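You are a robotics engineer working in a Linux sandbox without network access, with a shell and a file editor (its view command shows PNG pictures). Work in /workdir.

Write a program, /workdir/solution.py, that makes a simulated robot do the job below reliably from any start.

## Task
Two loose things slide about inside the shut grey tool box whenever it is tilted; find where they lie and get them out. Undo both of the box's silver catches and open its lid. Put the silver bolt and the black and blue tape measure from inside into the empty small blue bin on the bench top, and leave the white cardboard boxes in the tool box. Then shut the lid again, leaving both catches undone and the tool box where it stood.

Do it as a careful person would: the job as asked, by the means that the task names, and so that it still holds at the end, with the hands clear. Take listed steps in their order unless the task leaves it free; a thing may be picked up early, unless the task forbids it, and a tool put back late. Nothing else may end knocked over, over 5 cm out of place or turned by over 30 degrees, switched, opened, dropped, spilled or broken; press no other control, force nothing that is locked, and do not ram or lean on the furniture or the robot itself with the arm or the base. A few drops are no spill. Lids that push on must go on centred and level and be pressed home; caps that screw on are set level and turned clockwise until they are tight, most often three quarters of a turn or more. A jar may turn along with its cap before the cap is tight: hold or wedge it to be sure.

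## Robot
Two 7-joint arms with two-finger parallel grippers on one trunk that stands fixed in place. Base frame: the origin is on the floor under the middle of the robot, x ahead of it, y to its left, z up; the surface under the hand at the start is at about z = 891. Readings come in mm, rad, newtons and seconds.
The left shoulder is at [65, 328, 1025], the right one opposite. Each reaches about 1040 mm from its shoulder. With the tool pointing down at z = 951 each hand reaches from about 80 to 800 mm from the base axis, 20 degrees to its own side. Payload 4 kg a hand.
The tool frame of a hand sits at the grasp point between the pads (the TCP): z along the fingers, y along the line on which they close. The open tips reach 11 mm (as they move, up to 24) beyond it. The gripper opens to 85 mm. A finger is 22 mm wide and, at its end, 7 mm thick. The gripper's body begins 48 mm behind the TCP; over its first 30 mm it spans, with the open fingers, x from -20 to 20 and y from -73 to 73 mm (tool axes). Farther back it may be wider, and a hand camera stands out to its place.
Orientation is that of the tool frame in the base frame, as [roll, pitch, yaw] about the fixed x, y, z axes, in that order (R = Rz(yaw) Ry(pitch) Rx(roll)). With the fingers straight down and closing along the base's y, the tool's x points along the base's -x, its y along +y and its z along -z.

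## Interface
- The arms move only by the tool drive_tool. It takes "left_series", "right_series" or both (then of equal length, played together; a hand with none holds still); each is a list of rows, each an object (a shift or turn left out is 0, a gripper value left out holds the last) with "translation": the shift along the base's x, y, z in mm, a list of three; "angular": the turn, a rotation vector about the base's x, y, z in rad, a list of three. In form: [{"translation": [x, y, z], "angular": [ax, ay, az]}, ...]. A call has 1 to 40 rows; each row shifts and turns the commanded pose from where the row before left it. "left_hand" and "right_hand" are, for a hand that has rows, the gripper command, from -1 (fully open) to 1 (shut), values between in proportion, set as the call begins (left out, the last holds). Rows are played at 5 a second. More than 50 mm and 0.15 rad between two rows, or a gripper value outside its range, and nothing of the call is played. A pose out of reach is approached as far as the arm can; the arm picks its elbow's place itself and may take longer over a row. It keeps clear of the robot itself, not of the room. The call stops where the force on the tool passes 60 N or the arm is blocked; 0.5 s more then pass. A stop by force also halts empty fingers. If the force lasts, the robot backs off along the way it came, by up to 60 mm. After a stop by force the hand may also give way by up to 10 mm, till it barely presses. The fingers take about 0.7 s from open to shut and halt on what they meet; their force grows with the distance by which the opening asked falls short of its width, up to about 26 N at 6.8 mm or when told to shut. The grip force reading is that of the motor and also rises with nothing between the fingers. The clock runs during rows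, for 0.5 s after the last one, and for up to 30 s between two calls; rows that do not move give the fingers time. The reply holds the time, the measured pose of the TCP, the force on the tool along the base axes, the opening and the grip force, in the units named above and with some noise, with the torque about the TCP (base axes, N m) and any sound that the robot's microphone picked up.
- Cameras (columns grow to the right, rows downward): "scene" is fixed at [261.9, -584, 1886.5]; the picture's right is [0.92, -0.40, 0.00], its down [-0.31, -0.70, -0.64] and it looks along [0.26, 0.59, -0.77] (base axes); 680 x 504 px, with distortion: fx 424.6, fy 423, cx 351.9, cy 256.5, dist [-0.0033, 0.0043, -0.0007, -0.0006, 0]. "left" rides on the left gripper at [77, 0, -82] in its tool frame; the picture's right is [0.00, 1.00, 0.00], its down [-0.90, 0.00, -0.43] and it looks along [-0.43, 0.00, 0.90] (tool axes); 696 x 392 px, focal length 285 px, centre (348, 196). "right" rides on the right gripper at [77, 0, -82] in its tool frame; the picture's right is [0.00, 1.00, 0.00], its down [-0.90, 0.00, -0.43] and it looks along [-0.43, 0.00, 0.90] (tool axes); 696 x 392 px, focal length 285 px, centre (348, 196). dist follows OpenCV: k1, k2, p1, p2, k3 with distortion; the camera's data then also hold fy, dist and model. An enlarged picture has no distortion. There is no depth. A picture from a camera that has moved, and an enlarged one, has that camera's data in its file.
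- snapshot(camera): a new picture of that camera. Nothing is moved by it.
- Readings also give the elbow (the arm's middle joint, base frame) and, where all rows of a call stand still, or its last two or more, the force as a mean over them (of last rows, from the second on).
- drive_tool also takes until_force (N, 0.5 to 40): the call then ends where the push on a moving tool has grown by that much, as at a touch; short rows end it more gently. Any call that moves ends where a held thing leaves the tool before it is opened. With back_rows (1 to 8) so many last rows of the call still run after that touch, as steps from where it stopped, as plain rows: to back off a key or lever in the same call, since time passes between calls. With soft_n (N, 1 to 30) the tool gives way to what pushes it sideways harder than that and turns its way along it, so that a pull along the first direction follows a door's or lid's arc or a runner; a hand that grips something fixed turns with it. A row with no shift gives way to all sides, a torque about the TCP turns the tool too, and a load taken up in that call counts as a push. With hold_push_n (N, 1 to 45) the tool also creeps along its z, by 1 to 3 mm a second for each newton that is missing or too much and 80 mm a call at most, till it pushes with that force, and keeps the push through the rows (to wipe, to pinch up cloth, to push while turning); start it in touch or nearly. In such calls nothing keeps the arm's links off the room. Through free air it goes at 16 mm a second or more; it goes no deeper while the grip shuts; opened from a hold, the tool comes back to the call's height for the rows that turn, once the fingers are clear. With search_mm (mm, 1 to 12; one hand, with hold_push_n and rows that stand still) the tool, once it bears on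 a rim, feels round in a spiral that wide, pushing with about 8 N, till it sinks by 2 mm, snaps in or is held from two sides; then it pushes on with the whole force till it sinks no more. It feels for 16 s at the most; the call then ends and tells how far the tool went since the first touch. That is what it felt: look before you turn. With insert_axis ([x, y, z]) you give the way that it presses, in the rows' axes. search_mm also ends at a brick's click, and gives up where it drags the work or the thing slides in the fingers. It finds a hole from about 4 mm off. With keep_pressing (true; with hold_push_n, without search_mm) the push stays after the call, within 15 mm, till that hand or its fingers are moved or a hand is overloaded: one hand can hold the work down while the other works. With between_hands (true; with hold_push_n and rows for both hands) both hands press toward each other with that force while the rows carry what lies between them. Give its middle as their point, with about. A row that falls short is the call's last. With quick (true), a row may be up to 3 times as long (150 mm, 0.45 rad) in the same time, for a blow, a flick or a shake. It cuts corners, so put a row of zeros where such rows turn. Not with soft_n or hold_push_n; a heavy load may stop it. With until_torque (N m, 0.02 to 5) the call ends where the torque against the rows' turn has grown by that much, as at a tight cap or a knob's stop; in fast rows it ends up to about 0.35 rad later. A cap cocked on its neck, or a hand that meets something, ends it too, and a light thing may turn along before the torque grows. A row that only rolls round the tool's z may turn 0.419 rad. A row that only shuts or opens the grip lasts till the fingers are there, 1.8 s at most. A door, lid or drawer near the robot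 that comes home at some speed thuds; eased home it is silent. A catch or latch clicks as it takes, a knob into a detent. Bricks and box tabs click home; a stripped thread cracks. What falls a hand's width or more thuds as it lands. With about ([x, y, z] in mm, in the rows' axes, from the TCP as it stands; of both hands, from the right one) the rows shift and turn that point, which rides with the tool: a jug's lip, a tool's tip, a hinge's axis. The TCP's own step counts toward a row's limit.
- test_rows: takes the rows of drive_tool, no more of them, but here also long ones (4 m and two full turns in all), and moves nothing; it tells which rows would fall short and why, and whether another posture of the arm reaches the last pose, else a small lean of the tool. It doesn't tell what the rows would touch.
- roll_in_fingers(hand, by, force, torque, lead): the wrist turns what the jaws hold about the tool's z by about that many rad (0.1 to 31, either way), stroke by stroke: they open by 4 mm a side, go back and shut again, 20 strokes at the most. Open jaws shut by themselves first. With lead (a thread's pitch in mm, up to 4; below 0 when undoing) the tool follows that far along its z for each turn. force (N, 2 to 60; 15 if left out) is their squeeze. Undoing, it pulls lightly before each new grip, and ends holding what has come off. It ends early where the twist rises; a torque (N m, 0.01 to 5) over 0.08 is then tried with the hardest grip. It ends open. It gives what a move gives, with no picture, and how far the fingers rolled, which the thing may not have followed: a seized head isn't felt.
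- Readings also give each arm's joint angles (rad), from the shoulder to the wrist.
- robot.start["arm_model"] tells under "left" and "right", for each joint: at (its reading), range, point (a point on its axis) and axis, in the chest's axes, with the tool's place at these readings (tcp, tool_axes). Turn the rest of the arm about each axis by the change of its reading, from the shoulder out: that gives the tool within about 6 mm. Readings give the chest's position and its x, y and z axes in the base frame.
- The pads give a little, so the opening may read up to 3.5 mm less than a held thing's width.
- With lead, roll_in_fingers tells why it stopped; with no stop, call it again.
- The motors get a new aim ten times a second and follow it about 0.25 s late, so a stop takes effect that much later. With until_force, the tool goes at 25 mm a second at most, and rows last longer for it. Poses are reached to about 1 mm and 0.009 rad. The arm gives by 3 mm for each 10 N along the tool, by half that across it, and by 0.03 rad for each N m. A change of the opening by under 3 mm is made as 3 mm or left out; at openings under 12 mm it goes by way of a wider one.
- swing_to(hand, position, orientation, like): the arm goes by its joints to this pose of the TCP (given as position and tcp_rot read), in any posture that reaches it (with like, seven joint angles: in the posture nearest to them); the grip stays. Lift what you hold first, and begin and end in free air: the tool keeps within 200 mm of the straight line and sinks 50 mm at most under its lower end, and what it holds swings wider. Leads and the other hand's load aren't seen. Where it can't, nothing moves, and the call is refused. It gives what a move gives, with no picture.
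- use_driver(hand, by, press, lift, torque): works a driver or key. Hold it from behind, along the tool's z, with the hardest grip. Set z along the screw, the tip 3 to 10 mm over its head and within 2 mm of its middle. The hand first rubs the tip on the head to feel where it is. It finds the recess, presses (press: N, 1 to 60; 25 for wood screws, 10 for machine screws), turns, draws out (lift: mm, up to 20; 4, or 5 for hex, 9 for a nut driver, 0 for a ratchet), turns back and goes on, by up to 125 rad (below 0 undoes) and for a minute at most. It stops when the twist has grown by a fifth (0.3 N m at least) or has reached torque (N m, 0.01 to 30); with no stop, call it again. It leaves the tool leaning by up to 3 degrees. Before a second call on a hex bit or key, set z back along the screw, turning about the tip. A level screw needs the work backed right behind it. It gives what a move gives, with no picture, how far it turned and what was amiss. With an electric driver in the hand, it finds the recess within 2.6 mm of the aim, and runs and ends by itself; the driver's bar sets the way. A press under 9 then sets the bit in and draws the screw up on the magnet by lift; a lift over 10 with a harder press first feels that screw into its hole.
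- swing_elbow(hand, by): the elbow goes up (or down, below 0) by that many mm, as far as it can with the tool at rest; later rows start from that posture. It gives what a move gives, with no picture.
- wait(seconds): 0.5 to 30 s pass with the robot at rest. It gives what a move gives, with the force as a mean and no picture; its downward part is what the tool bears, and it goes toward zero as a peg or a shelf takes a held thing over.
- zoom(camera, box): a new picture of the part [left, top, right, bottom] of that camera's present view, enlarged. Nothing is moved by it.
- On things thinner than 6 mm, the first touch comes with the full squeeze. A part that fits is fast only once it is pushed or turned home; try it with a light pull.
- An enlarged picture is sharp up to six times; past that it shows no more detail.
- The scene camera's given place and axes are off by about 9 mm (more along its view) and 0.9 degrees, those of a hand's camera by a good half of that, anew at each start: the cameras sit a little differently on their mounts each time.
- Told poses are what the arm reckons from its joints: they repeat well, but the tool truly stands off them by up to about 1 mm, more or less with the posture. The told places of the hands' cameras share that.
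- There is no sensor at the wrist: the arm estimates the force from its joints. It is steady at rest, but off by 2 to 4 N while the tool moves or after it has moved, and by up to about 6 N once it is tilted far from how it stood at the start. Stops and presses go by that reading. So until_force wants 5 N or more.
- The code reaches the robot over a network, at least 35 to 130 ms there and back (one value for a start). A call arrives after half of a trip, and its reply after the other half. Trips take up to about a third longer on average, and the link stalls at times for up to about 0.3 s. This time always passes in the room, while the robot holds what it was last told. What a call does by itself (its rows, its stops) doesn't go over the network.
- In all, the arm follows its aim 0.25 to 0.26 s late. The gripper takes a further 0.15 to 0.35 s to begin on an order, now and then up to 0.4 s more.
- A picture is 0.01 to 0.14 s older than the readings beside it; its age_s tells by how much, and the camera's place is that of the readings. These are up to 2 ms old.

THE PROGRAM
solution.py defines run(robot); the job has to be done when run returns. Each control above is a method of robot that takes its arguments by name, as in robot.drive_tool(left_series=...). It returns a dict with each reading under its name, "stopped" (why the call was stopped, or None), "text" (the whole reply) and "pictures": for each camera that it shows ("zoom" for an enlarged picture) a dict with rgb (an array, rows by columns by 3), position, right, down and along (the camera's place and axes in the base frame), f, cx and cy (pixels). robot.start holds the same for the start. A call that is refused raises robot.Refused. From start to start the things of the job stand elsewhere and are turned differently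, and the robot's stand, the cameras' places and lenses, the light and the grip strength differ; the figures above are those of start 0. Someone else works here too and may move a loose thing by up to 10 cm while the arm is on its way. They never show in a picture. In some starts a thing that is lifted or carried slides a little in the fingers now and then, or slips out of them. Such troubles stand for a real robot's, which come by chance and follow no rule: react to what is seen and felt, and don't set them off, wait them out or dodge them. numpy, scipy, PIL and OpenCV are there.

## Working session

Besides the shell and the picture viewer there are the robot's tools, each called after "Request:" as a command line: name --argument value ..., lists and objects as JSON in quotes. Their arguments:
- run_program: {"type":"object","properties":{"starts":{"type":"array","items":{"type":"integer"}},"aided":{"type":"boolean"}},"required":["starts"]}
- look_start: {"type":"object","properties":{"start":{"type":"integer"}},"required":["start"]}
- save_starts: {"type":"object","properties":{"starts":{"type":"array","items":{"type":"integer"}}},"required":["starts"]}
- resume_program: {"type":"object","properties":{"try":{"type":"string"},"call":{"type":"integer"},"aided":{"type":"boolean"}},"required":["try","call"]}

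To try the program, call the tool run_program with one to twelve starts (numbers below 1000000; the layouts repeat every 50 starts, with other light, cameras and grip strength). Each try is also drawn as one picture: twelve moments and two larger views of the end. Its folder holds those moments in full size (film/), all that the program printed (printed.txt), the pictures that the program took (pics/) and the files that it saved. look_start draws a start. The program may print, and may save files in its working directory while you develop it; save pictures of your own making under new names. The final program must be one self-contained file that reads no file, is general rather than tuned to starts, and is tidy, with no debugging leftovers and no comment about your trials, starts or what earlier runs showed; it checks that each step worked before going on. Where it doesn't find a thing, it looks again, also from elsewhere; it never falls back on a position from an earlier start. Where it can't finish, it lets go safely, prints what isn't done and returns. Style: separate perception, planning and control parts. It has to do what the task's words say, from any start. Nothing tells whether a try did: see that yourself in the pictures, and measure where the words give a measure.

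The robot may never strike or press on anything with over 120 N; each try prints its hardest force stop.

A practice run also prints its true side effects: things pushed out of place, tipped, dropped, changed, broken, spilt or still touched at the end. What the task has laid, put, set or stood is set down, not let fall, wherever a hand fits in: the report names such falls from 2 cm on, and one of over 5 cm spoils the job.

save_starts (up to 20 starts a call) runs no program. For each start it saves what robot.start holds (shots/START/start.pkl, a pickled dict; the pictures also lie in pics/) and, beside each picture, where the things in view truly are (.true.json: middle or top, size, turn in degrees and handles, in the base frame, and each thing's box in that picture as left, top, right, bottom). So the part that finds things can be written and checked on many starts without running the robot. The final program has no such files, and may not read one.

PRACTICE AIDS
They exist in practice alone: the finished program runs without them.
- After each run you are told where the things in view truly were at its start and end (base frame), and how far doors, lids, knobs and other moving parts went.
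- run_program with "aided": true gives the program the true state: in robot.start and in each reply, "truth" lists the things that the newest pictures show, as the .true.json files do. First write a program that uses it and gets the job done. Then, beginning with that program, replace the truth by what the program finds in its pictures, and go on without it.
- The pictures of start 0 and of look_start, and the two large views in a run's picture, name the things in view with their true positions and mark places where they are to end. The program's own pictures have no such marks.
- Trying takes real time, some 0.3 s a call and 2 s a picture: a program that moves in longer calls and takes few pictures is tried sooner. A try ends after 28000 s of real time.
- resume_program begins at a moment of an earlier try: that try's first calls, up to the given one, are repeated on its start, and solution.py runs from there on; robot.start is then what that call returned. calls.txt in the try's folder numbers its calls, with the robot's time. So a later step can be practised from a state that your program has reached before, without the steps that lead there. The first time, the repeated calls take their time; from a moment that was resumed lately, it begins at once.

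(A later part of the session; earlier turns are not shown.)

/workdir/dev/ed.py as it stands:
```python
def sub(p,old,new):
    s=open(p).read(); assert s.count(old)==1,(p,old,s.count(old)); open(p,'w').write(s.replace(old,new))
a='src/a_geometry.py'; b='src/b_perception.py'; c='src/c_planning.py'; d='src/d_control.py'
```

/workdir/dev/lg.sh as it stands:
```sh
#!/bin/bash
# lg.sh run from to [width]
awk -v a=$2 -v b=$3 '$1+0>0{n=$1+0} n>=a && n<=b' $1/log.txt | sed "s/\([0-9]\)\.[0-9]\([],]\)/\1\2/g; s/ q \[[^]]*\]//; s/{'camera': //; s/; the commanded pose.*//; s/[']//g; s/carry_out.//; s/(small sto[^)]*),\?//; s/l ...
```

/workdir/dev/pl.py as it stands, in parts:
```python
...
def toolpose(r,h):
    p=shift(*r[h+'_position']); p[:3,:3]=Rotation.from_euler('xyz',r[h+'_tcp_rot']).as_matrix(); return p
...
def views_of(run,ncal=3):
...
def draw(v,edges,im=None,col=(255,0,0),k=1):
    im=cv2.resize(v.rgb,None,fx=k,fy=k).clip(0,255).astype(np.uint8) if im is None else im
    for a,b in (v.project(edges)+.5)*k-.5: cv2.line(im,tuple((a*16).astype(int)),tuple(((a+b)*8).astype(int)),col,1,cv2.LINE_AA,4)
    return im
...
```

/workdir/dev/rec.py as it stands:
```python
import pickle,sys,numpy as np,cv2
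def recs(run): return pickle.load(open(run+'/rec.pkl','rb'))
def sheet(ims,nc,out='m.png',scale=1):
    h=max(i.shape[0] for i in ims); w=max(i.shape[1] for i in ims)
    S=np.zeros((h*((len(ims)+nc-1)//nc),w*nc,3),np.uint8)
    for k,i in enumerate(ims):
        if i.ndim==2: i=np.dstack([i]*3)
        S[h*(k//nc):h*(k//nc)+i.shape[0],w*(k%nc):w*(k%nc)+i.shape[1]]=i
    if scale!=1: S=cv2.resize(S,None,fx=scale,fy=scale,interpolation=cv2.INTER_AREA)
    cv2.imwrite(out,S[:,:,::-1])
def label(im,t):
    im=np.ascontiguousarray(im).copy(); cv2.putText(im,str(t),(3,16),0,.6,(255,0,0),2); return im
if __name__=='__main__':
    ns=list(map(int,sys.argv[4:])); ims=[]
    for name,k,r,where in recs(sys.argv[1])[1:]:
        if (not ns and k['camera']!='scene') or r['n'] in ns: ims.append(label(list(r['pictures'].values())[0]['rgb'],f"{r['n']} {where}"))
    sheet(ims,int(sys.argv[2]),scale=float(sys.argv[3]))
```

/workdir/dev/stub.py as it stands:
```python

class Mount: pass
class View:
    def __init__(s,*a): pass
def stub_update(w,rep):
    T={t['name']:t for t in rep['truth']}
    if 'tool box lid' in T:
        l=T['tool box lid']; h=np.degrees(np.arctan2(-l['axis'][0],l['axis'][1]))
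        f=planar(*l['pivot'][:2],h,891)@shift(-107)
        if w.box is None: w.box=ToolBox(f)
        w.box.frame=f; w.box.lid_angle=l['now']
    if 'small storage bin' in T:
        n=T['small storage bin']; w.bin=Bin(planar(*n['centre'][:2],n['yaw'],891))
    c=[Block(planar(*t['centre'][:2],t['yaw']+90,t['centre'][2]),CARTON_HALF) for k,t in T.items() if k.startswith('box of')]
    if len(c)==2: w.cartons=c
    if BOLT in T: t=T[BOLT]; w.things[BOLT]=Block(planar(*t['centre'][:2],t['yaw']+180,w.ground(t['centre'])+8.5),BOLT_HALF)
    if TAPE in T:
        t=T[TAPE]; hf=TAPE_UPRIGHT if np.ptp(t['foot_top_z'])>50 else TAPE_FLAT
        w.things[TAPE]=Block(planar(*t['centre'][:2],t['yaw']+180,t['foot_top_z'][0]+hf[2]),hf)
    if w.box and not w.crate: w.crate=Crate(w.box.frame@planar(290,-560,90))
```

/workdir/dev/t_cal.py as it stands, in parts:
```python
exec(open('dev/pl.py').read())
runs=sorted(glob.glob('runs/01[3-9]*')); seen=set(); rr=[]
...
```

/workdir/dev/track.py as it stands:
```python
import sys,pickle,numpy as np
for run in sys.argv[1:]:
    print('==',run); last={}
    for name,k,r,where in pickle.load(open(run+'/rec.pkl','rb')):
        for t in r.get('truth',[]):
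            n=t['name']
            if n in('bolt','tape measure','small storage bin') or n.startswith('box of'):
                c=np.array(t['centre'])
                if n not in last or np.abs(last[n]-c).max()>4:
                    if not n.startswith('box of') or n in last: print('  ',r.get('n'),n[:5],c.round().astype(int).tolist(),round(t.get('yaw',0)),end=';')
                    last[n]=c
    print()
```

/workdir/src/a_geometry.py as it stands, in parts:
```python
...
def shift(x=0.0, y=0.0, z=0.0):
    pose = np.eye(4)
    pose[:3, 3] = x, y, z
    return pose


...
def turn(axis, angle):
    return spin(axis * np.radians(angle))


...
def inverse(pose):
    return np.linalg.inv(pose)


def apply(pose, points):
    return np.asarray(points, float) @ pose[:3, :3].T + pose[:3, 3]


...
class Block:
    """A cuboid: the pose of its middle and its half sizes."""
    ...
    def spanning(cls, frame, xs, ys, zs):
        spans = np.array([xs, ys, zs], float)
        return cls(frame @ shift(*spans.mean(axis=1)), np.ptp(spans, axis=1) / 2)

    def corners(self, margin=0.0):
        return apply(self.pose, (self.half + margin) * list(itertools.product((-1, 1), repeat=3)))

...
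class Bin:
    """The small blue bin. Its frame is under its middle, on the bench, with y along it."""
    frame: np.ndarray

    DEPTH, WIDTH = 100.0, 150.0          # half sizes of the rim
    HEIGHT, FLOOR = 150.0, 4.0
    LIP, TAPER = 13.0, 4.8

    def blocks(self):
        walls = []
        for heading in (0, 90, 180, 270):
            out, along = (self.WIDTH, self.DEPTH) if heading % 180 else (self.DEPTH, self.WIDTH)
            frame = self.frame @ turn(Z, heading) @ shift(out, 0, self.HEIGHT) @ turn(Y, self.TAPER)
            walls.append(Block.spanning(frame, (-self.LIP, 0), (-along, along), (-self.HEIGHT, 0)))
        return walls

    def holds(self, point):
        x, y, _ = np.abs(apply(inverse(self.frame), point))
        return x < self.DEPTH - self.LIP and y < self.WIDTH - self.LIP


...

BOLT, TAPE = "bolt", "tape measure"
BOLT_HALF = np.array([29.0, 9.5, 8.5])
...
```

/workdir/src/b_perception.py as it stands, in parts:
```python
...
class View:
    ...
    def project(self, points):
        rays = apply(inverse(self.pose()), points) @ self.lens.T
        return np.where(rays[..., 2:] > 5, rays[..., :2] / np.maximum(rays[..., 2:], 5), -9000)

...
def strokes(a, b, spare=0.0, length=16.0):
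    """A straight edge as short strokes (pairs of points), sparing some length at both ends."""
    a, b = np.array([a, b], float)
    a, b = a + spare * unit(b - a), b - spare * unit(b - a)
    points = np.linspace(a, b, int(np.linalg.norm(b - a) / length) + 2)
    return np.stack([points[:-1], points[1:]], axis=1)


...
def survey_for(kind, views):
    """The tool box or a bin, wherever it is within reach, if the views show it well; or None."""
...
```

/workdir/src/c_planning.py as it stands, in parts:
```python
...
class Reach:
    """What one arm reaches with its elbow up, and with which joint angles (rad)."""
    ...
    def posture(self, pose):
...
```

```bash
cd /workdir && dev/lg.sh runs/015_start87 100 120 260 | sed 's/\[(bolt.*//'; echo; python3 dev/track.py runs/015_start89;  dev/lg.sh runs/015_start89 68 140 200 | grep -v "set_gap" | sed 's/\[(bolt.*//; s/\[(tape.*//'
```

```text
100 move/pick_up/set_gap l t 184.5 [548, 188, 936] F [1, -0, 0] gap 32.0 34.0 
101 move/pick_up/follow l t 185.9 [547, 163, 1006] F [1, 0, -3] gap 32.0 33.9 
103 move/set_down/inspect_bin/TRAVEL l t 192.2 [237, -324, 1218] F [1, 2, -4] gap 32.0 34.0 
104 move/set_down/inspect_bin/PIC left} 
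track Bin 0.98 [ 336.7 -434] -9.5 0
106 move/set_down/TRAVEL l t 196.4 [324, -505, 1109] F [0, 0, -4] gap 32.0 32.9 
107 move/set_down/follow l t 203.9 [324, -505, 944] F [0, 1, 2] gap 32.0 33.7 
108 move/set_down/release/set_gap l t 206.0 [325, -505, 944] F [0, 2, 0] gap 48.4 0.1 
110 move/inspect_bin/TRAVEL l t 210.9 [237, -323, 1219] F [1, 0, -1] gap 48.4 0.0 
111 move/inspect_bin/PIC left} 
track Bin 0.98 [ 336.  -434] -9.5 0
112 withdraw/travel/can_follow left hand would fall short: row 9, 10, 11, 12, 13, 14, 15, 16, 17, 18, 19 (row 9: the arm would meet the robots body; short by 21.0 mm and 0.105 rad; another posture of the arm reaches the last pose)
113 withdraw/TRAVEL l t 215.7 [201, -189, 1271] F [2, 0, -1] gap 48.4 0.1 ["left hand out of reach, approached as far as the arm can: row 9 (row 9: the arm would meet the robots body; short by 21.0 mm and 0.105 rad)"]
114 withdraw/TRAVEL l t 219.2 [201, -191, 1272] F [0, 1, -2] gap 48.4 0.2 ["left hand out of reach, approached as far as the arm can: row 14 (row 14: the arm would meet the robots body; short by 21.0 mm and 0.105 rad)"]

== runs/015_start89
   None small [425, -423, 966] 174;   56 bolt [600, 150, 904] -90;   56 tape  [599, 241, 928] -90;   76 bolt [497, -247, 897] 109;   94 bolt [589, -172, 899] 136;
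68 move/pick_up/follow l t 114.4 [599, 155, 922] F [0, -0, 0] gap 41.9 0.0 
70 move/pick_up/follow l t 117.6 [598, 180, 993] F [-0, -2, -2] gap 9.6 24.1 
72 move/set_down/inspect_bin/TRAVEL l t 122.5 [425, -271, 1197] F [-1, -1, 0] gap 0.0 17.9 [heard: thud, stopped in row 22 (left hand): the held thing left the tool
75 is_in_bin/find/look_for/TRAVEL l t 125.9 [432, -222, 1081] F [0, -1, -0] gap 26.0 0.1 
76 is_in_bin/find/look_for/PIC left} 
bolt 0.94 [ 496. -245.  891.]
78 move/look_for/activate/TRAVEL l t 134.6 [196, 618, 1354] F [1, -3, -1] gap 26.0 0.0 
80 move/look_for/TRAVEL r t 141.8 [467, -182, 1189] F [-0, -0, 0] gap 85.2 0.0 
81 move/look_for/PIC right} 
bolt 1.11 [ 495. -245.  891.]
84 move/pick_up/TRAVEL r t 146.6 [479, -205, 984] F [1, -0, 1] gap 41.9 0.0 
85 move/pick_up/PIC right} 
bolt 1.24 [ 494. -243.  891.]
86 move/pick_up/follow r t 150.6 [492, -240, 919] F [-0, -1, 1] gap 41.9 0.1 
88 move/pick_up/follow r t 153.8 [479, -205, 984] F [1, -1, -0] gap 9.6 23.4 
90 move/set_down/inspect_bin/TRAVEL r t 156.2 [474, -226, 1109] F [0, 0, -0] gap 0.0 18.9 [heard: thud, stopped in row 9 (right hand): the held thing left the tool
93 is_in_bin/find/look_for/TRAVEL r t 160.3 [472, -282, 1080] F [0, 0, 1] gap 26.0 0.2 
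94 is_in_bin/find/look_for/PIC right} 
bolt 1.29 [ 590. -169.  891.]
96 move/look_for/TRAVEL r t 168.2 [553, -109, 1187] F [0, -1, 0] gap 26.0 0.0 
97 move/look_for/PIC right} 
bolt 0.62 [ 588. -167.  891.]
98 is_in_bin/find/look_for/PIC right} 
bolt 0.63 [ 588. -167.  891.]
100 is_in_bin/find/look_for/TRAVEL r t 171.3 [532, -70, 1079] F [0, -0, 0] gap 26.0 0.1 
101 is_in_bin/find/look_for/PIC right} 
bolt 0.67 [ 587. -166.  891.]
103 is_in_bin/find/look_for/TRAVEL r t 174.8 [470, -236, 1072] F [1, 0, 1] gap 26.0 0.2 
104 is_in_bin/find/look_for/PIC right} 
bolt 0.52 [ 568. -149.  891.]
106 is_in_bin/find/look_for/TRAVEL r t 180.8 [675, -81, 1078] F [1, 0, 0] gap 26.0 0.0 
107 is_in_bin/find/look_for/PIC right} 
bolt 0.46 [ 596. -170.  891.]
109 is_in_bin/find/look_for/TRAVEL r t 183.9 [609, 30, 1071] F [0, 0, 0] gap 26.0 0.0 
110 is_in_bin/find/look_for/PIC right} 
bolt 0.35 [690.  39. 895.]
112 is_in_bin/find/look_for/TRAVEL r t 190.1 [436, -388, 1079] F [0, 0, 0] gap 26.0 0.0 
113 is_in_bin/find/look_for/PIC right} 
bolt 0.46 [ 464. -363.  895.]
115 is_in_bin/find/look_for/TRAVEL r t 194.2 [408, -44, 1072] F [0, 1, 1] gap 26.0 0.1 
116 is_in_bin/find/look_for/PIC right} 
bolt 0.59 [275. -21. 891.]
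118 is_in_bin/find/look_for/TRAVEL r t 199.1 [513, -503, 1105] F [-0, 1, 1] gap 26.0 0.1 
119 is_in_bin/find/look_for/PIC right} 
bolt 0.93 [ 652. -345.  891.]
121 move/is_in_bin/find/take_stock/inspect_box/activate/TRAVEL r t 207.4 [194, -621, 1354] F [0, -1, -0] gap 26.0 0.1 
123 move/is_in_bin/find/take_stock/inspect_box/TRAVEL l t 212.6 [528, 196, 1196] F [-0, -1, 0] gap 26.0 0.0 
124 move/is_in_bin/find/take_stock/inspect_box/PIC left} 
track ToolBox 0.75 [599.3 197] 0.2 105.1
track ToolBox 0.76 [602.7 201] 0.1 105.0
track ToolBox 0.81 [602.1 203] -0.2 105.0
tape 1.62 [599. 243. 895.]
tape 1.3 [599. 245. 895.]
126 move/move/look_for/TRAVEL l t 220.5 [599, 295, 1109] F [-0, -1, -0] gap 26.0 0.1 
127 move/move/look_for/PIC left} 
tape 1.77 [599. 243. 895.]
tape 1.41 [601. 243. 895.]
130 move/move/pick_up/TRAVEL l t 225.0 [600, 254, 1009] F [-0, -2, -0] gap 63.9 0.2 
131 move/move/pick_up/PIC left} 
tape 1.51 [600. 242. 895.]
tape 1.38 [602. 242. 895.]
132 move/move/pick_up/follow l t 229.2 [599, 241, 936] F [-1, -2, 0] gap 63.9 0.0 
134 move/move/pick_up/follow l t 231.9 [600, 254, 1010] F [-0, -0, -3] gap 31.9 23.8 
136 move/move/set_down/inspect_bin/TRAVEL l t 236.9 [442, -215, 1189] F [0, -1, -0] gap 0.0 19.2 [heard: thud, stopped in row 22 (left hand): the held thing left the tool
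139 is_in_bin/find/look_for/activate/TRAVEL l t 245.7 [193, 621, 1354] F [0, -3, -3] gap 48.0 0.0 
```

```bash
cd /workdir && python3 - <<'E'
exec(open('dev/ed.py').read())
s=open(a).read()
old=s[s.index("    LIP, TAPER = 13.0, 4.8"):s.index("BOLT, TAPE =")]
new='''    LIP, COLLAR, TAPER = 13.0, 40.0, 4.8

    def blocks(self):
        """The four sloping walls, and the collar that stands out from each of them."""
        blocks = []
        for heading in (0, 90, 180, 270):
            out, along = (self.WIDTH, self.DEPTH) if heading % 180 else (self.DEPTH, self.WIDTH)
            frame = self.frame @ turn(Z, heading) @ shift(out, 0, self.HEIGHT) @ turn(Y, self.TAPER)
            wall = along - 1.5 * self.LIP
            blocks += [Block.spanning(frame, (-self.LIP, 0), (-along, along), (-self.COLLAR, 0)),
                       Block.spanning(frame, (-self.LIP, 4 - self.LIP), (-wall, wall), (-self.HEIGHT, 0))]
        return blocks

    def holds(self, point):
        x, y, z = np.abs(apply(inverse(self.frame), point))
        inset = self.LIP + max(0.0, self.HEIGHT - z) * np.tan(np.radians(self.TAPER))
        return x < self.DEPTH - inset and y < self.WIDTH - inset


class Crate(Bin):
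    """The large blue bin, which is only in the way."""

    DEPTH, WIDTH, HEIGHT = 200.0, 300.0, 320.0
    LIP, COLLAR = 20.0, 60.0


'''
sub(a,old,new)
exec(open('dev/pl.py').read())
V,cams=views_of('runs/015_start89')
views=V[2:6]; cr=survey_for(Crate,views); bn=V[3].w.bin
def wire(part):
    E=[]
    for blk in part.blocks():
        C=blk.corners()
        for i in range(8):
            for k in (1,2,4):
                if not i&k: E.append(strokes(C[i],C[i|k]))
    return np.concatenate(E)
ims=[]
for v in V:
    if v.n in (94,97,101,119):
        e=np.concatenate([wire(cr),wire(bn)]); e=e[(v.project(e)>-8000).all(axis=(1,2))]
        ims.append(label(draw(v,e,col=(255,255,0)),v.n))
sheet(ims,2)
E
```

```text
(no output)
```

View /workdir/m.png

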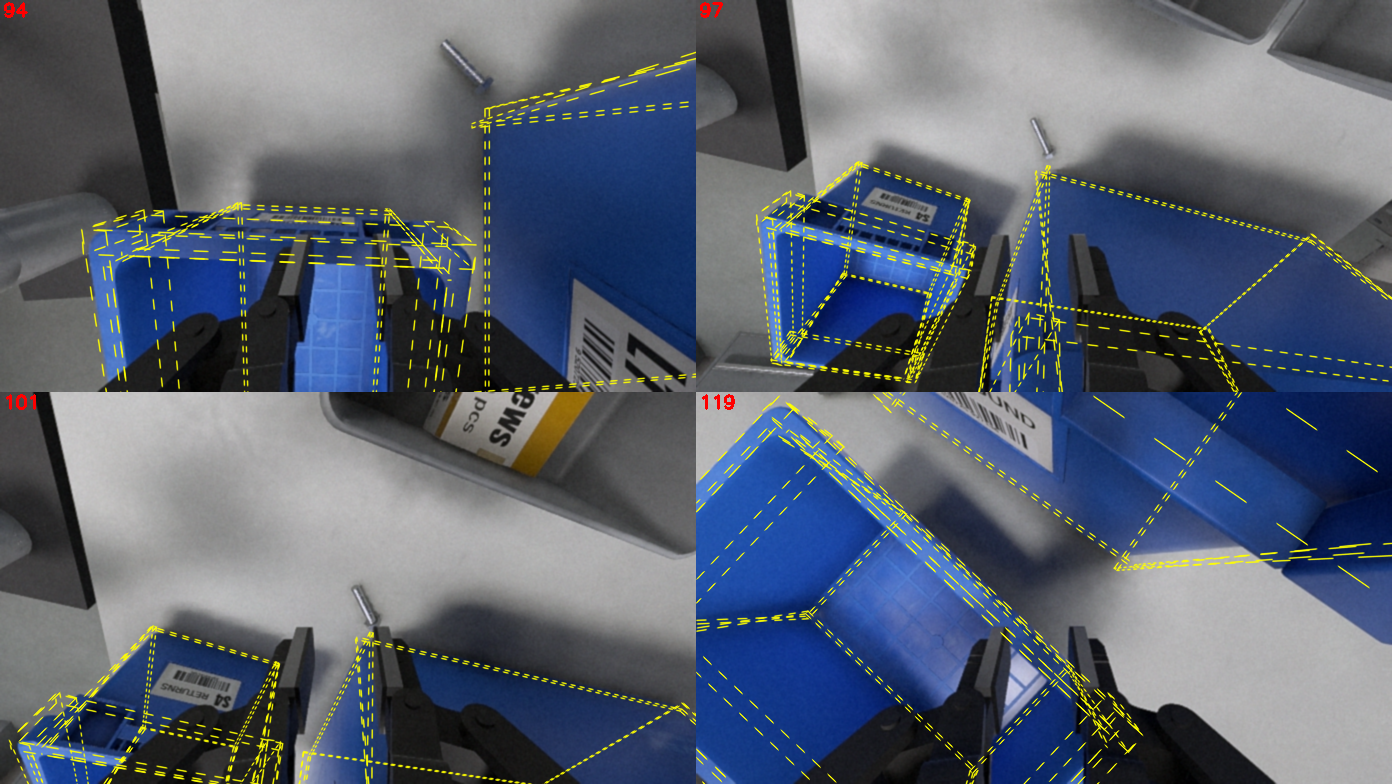

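```bash
cd /workdir && grep -h "^\(103\|106\|107\|113\) " runs/015_start87/log.txt | grep -o "t [0-9.]* \[[^]]*\]\| q \[[^]]*\]" | paste - -; grep -h "robot's body\|robots body\|fall short" runs/01[45]*/log.txt | cut -c1-250; grep -c "travel/swing" runs/01[45]*/log.txt | grep -v ":0"; grep -h "heard" runs/01[45]*/log.txt | sed 's/ t .*\[.heard/ heard/' | cut -d' ' -f2- | cut -c1-90 | sort | uniq -c
```

```text
t 192.2 [237.3, -324.0, 1218.6]	 q [1.6, 0.7, 0.2, 0.5, 0.3, 1.6, -1.9]
t 196.4 [324.8, -505.7, 1109.0]	 q [1.1, 1.0, -0.1, 0.5, -0.4, 0.9, -2.5]
t 203.9 [324.9, -505.8, 944.8]	 q [1.1, 1.1, -0.1, 0.6, -0.4, 0.8, -2.3]
t 215.7 [201.1, -189.4, 1271.3]	 q [0.9, 0.3, -1.0, 1.1, 0.7, 1.4, -1.5]
112 withdraw/travel/can_follow left hand would fall short: row 9, 10, 11, 12, 13, 14, 15, 16, 17, 18, 19 (row 9: the arm would meet the robot's body; short by 21.0 mm and 0.105 rad; another posture of the arm reaches the last pose)
113 withdraw/travel/follow l t 215.7 [201.1, -189.4, 1271.3] F [2.0, 0.8, -1.4] gap 48.4 0.1 q [0.9, 0.3, -1.0, 1.1, 0.7, 1.4, -1.5] ["left hand out of reach, approached as far as the arm can: row 9 (row 9: the arm would meet the robot's body; short 
114 withdraw/travel/follow l t 219.2 [201.4, -191.3, 1272.0] F [0.4, 1.4, -2.9] gap 48.4 0.2 q [0.9, 0.3, -1.0, 1.1, 0.8, 1.4, -1.5] ["left hand out of reach, approached as far as the arm can: row 14 (row 14: the arm would meet the robot's body; shor
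      1 carry_out/move/move/set_down/inspect_bin/look_at/travel/follow l heard: thud', 'stopped in
      1 carry_out/move/set_down/inspect_bin/look_at/travel/follow l heard: thud', 'stopped in row 
      1 carry_out/move/set_down/inspect_bin/look_at/travel/follow r heard: thud', 'stopped in row 
      1 carry_out/swing_lid/swing_part/follow l heard: thud']
```

```bash
cd /workdir && grep -H "swing_part/follow.*thud" runs/01[45]*/log.txt | cut -c1-200; f=$(grep -l "swing_part/follow.*thud" runs/01[45]*/log.txt); grep -B3 -A3 "swing_part/follow.*thud" $f | cut -c1-150;  grep -h "swing_lid/swing_part/follow" runs/015_start66/log.txt | tail -4 | cut -c1-150; python3 - <<'E'
exec(open('dev/pl.py').read())
R=recs('runs/015_start87'); r=Reach(R[0][2],'left'); print(r.shoulder,r.upper_arm,r.forearm,r.tool)
for name,k,rep,where in R[1:]:
    if rep['n'] in(104,111): p=toolpose(rep,'left'); print(apply(p,(0,0,-r.tool)),r.posture(p),rep['left_elbow'])
E
```

```text
runs/015_start120/log.txt:163 carry_out/swing_lid/swing_part/follow l t 327.7 [550.4, 124.3, 1036.2] F [-0.8, 6.1, 7.8] gap 69.9 16.2 q [0.3, 0.6, -0.8, 1.4, 1.1, 1.6, -2.0] ['heard: thud']
160 carry_out/swing_lid/swing_part/set_gap l t 316.5 [752.8, 328.2, 1239.8] F [-4.3, 2.9, 1.2] gap 69.9 13.8 q [0.1, 0.7, -0.8, 0.6, 1.3, 1.6, -1.1] 
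161 carry_out/swing_lid/swing_part/follow l t 318.3 [738.5, 313.5, 1244.9] F [-5.5, 4.7, -0.3] gap 69.9 14.1 q [0.1, 0.7, -0.8, 0.6, 1.3, 1.7, -1.1] 
162 carry_out/swing_lid/swing_part/follow l t 325.3 [551.4, 125.5, 1053.0] F [-3.4, 4.3, -0.9] gap 69.9 16.2 q [0.3, 0.6, -0.9, 1.4, 1.1, 1.6, -2.0] 
163 carry_out/swing_lid/swing_part/follow l t 327.7 [550.4, 124.3, 1036.2] F [-0.8, 6.1, 7.8] gap 69.9 16.2 q [0.3, 0.6, -0.8, 1.4, 1.1, 1.6, -2.0] ['
164 carry_out/swing_lid/swing_part/set_gap l t 329.4 [550.4, 124.2, 1036.2] F [-1.4, 1.2, -0.1] gap 85.3 0.0 q [0.3, 0.6, -0.8, 1.4, 1.1, 1.6, -2.0] 
165 carry_out/swing_lid/swing_part/follow l t 330.6 [530.0, 102.1, 1067.1] F [-2.4, 0.7, -1.1] gap 85.3 0.1 q [0.4, 0.6, -0.8, 1.4, 1.1, 1.7, -2.0] 
167 carry_out/is_shut/inspect_box/look_at/travel/follow l t 333.1 [477.9, 50.7, 1192.3] F [-1.5, 0.2, 0.5] gap 85.3 0.0 q [0.7, 0.5, -0.7, 1.0, 1.0, 1
140 carry_out/swing_lid/swing_part/follow l t 261.1 [791.8, 250.4, 1247.7] F [4.5, -0.7, 0.2] gap 70.0 20.1 q [0.4, 0.5, 0.5, 0.8, -0.3, 1.0, 0.0] 
141 carry_out/swing_lid/swing_part/follow l t 268.2 [529.8, 250.8, 1056.0] F [-2.9, -4.2, -0.3] gap 70.0 20.7 q [0.7, 0.0, 0.5, 2.0, 0.4, 0.5, -0.6] 
142 carry_out/swing_lid/swing_part/follow l t 270.6 [527.5, 250.7, 1037.0] F [-2.4, -0.3, 6.4] gap 70.0 20.7 q [0.7, 0.0, 0.5, 2.1, 0.4, 0.4, -0.6] 
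144 carry_out/swing_lid/swing_part/follow l t 273.6 [500.0, 251.0, 1068.9] F [1.6, -1.6, 0.6] gap 85.2 0.1 q [0.8, -0.1, 0.4, 2.1, 0.5, 0.5, -0.6] 
[  60.   330.1 1024.9] 420.8181317386407 314.44373105533526 309.5003231016084
[  90.75 -227.41 1473.52] [ 1.52  0.7   0.    0.46  0.47  1.59 -1.92] [65.0, 60.0, 1346.8]
[  90.55 -224.85 1473.25] [ 1.52  0.68  0.    0.49  0.48  1.57 -1.93] [62.9, 63.0, 1349.9]
```

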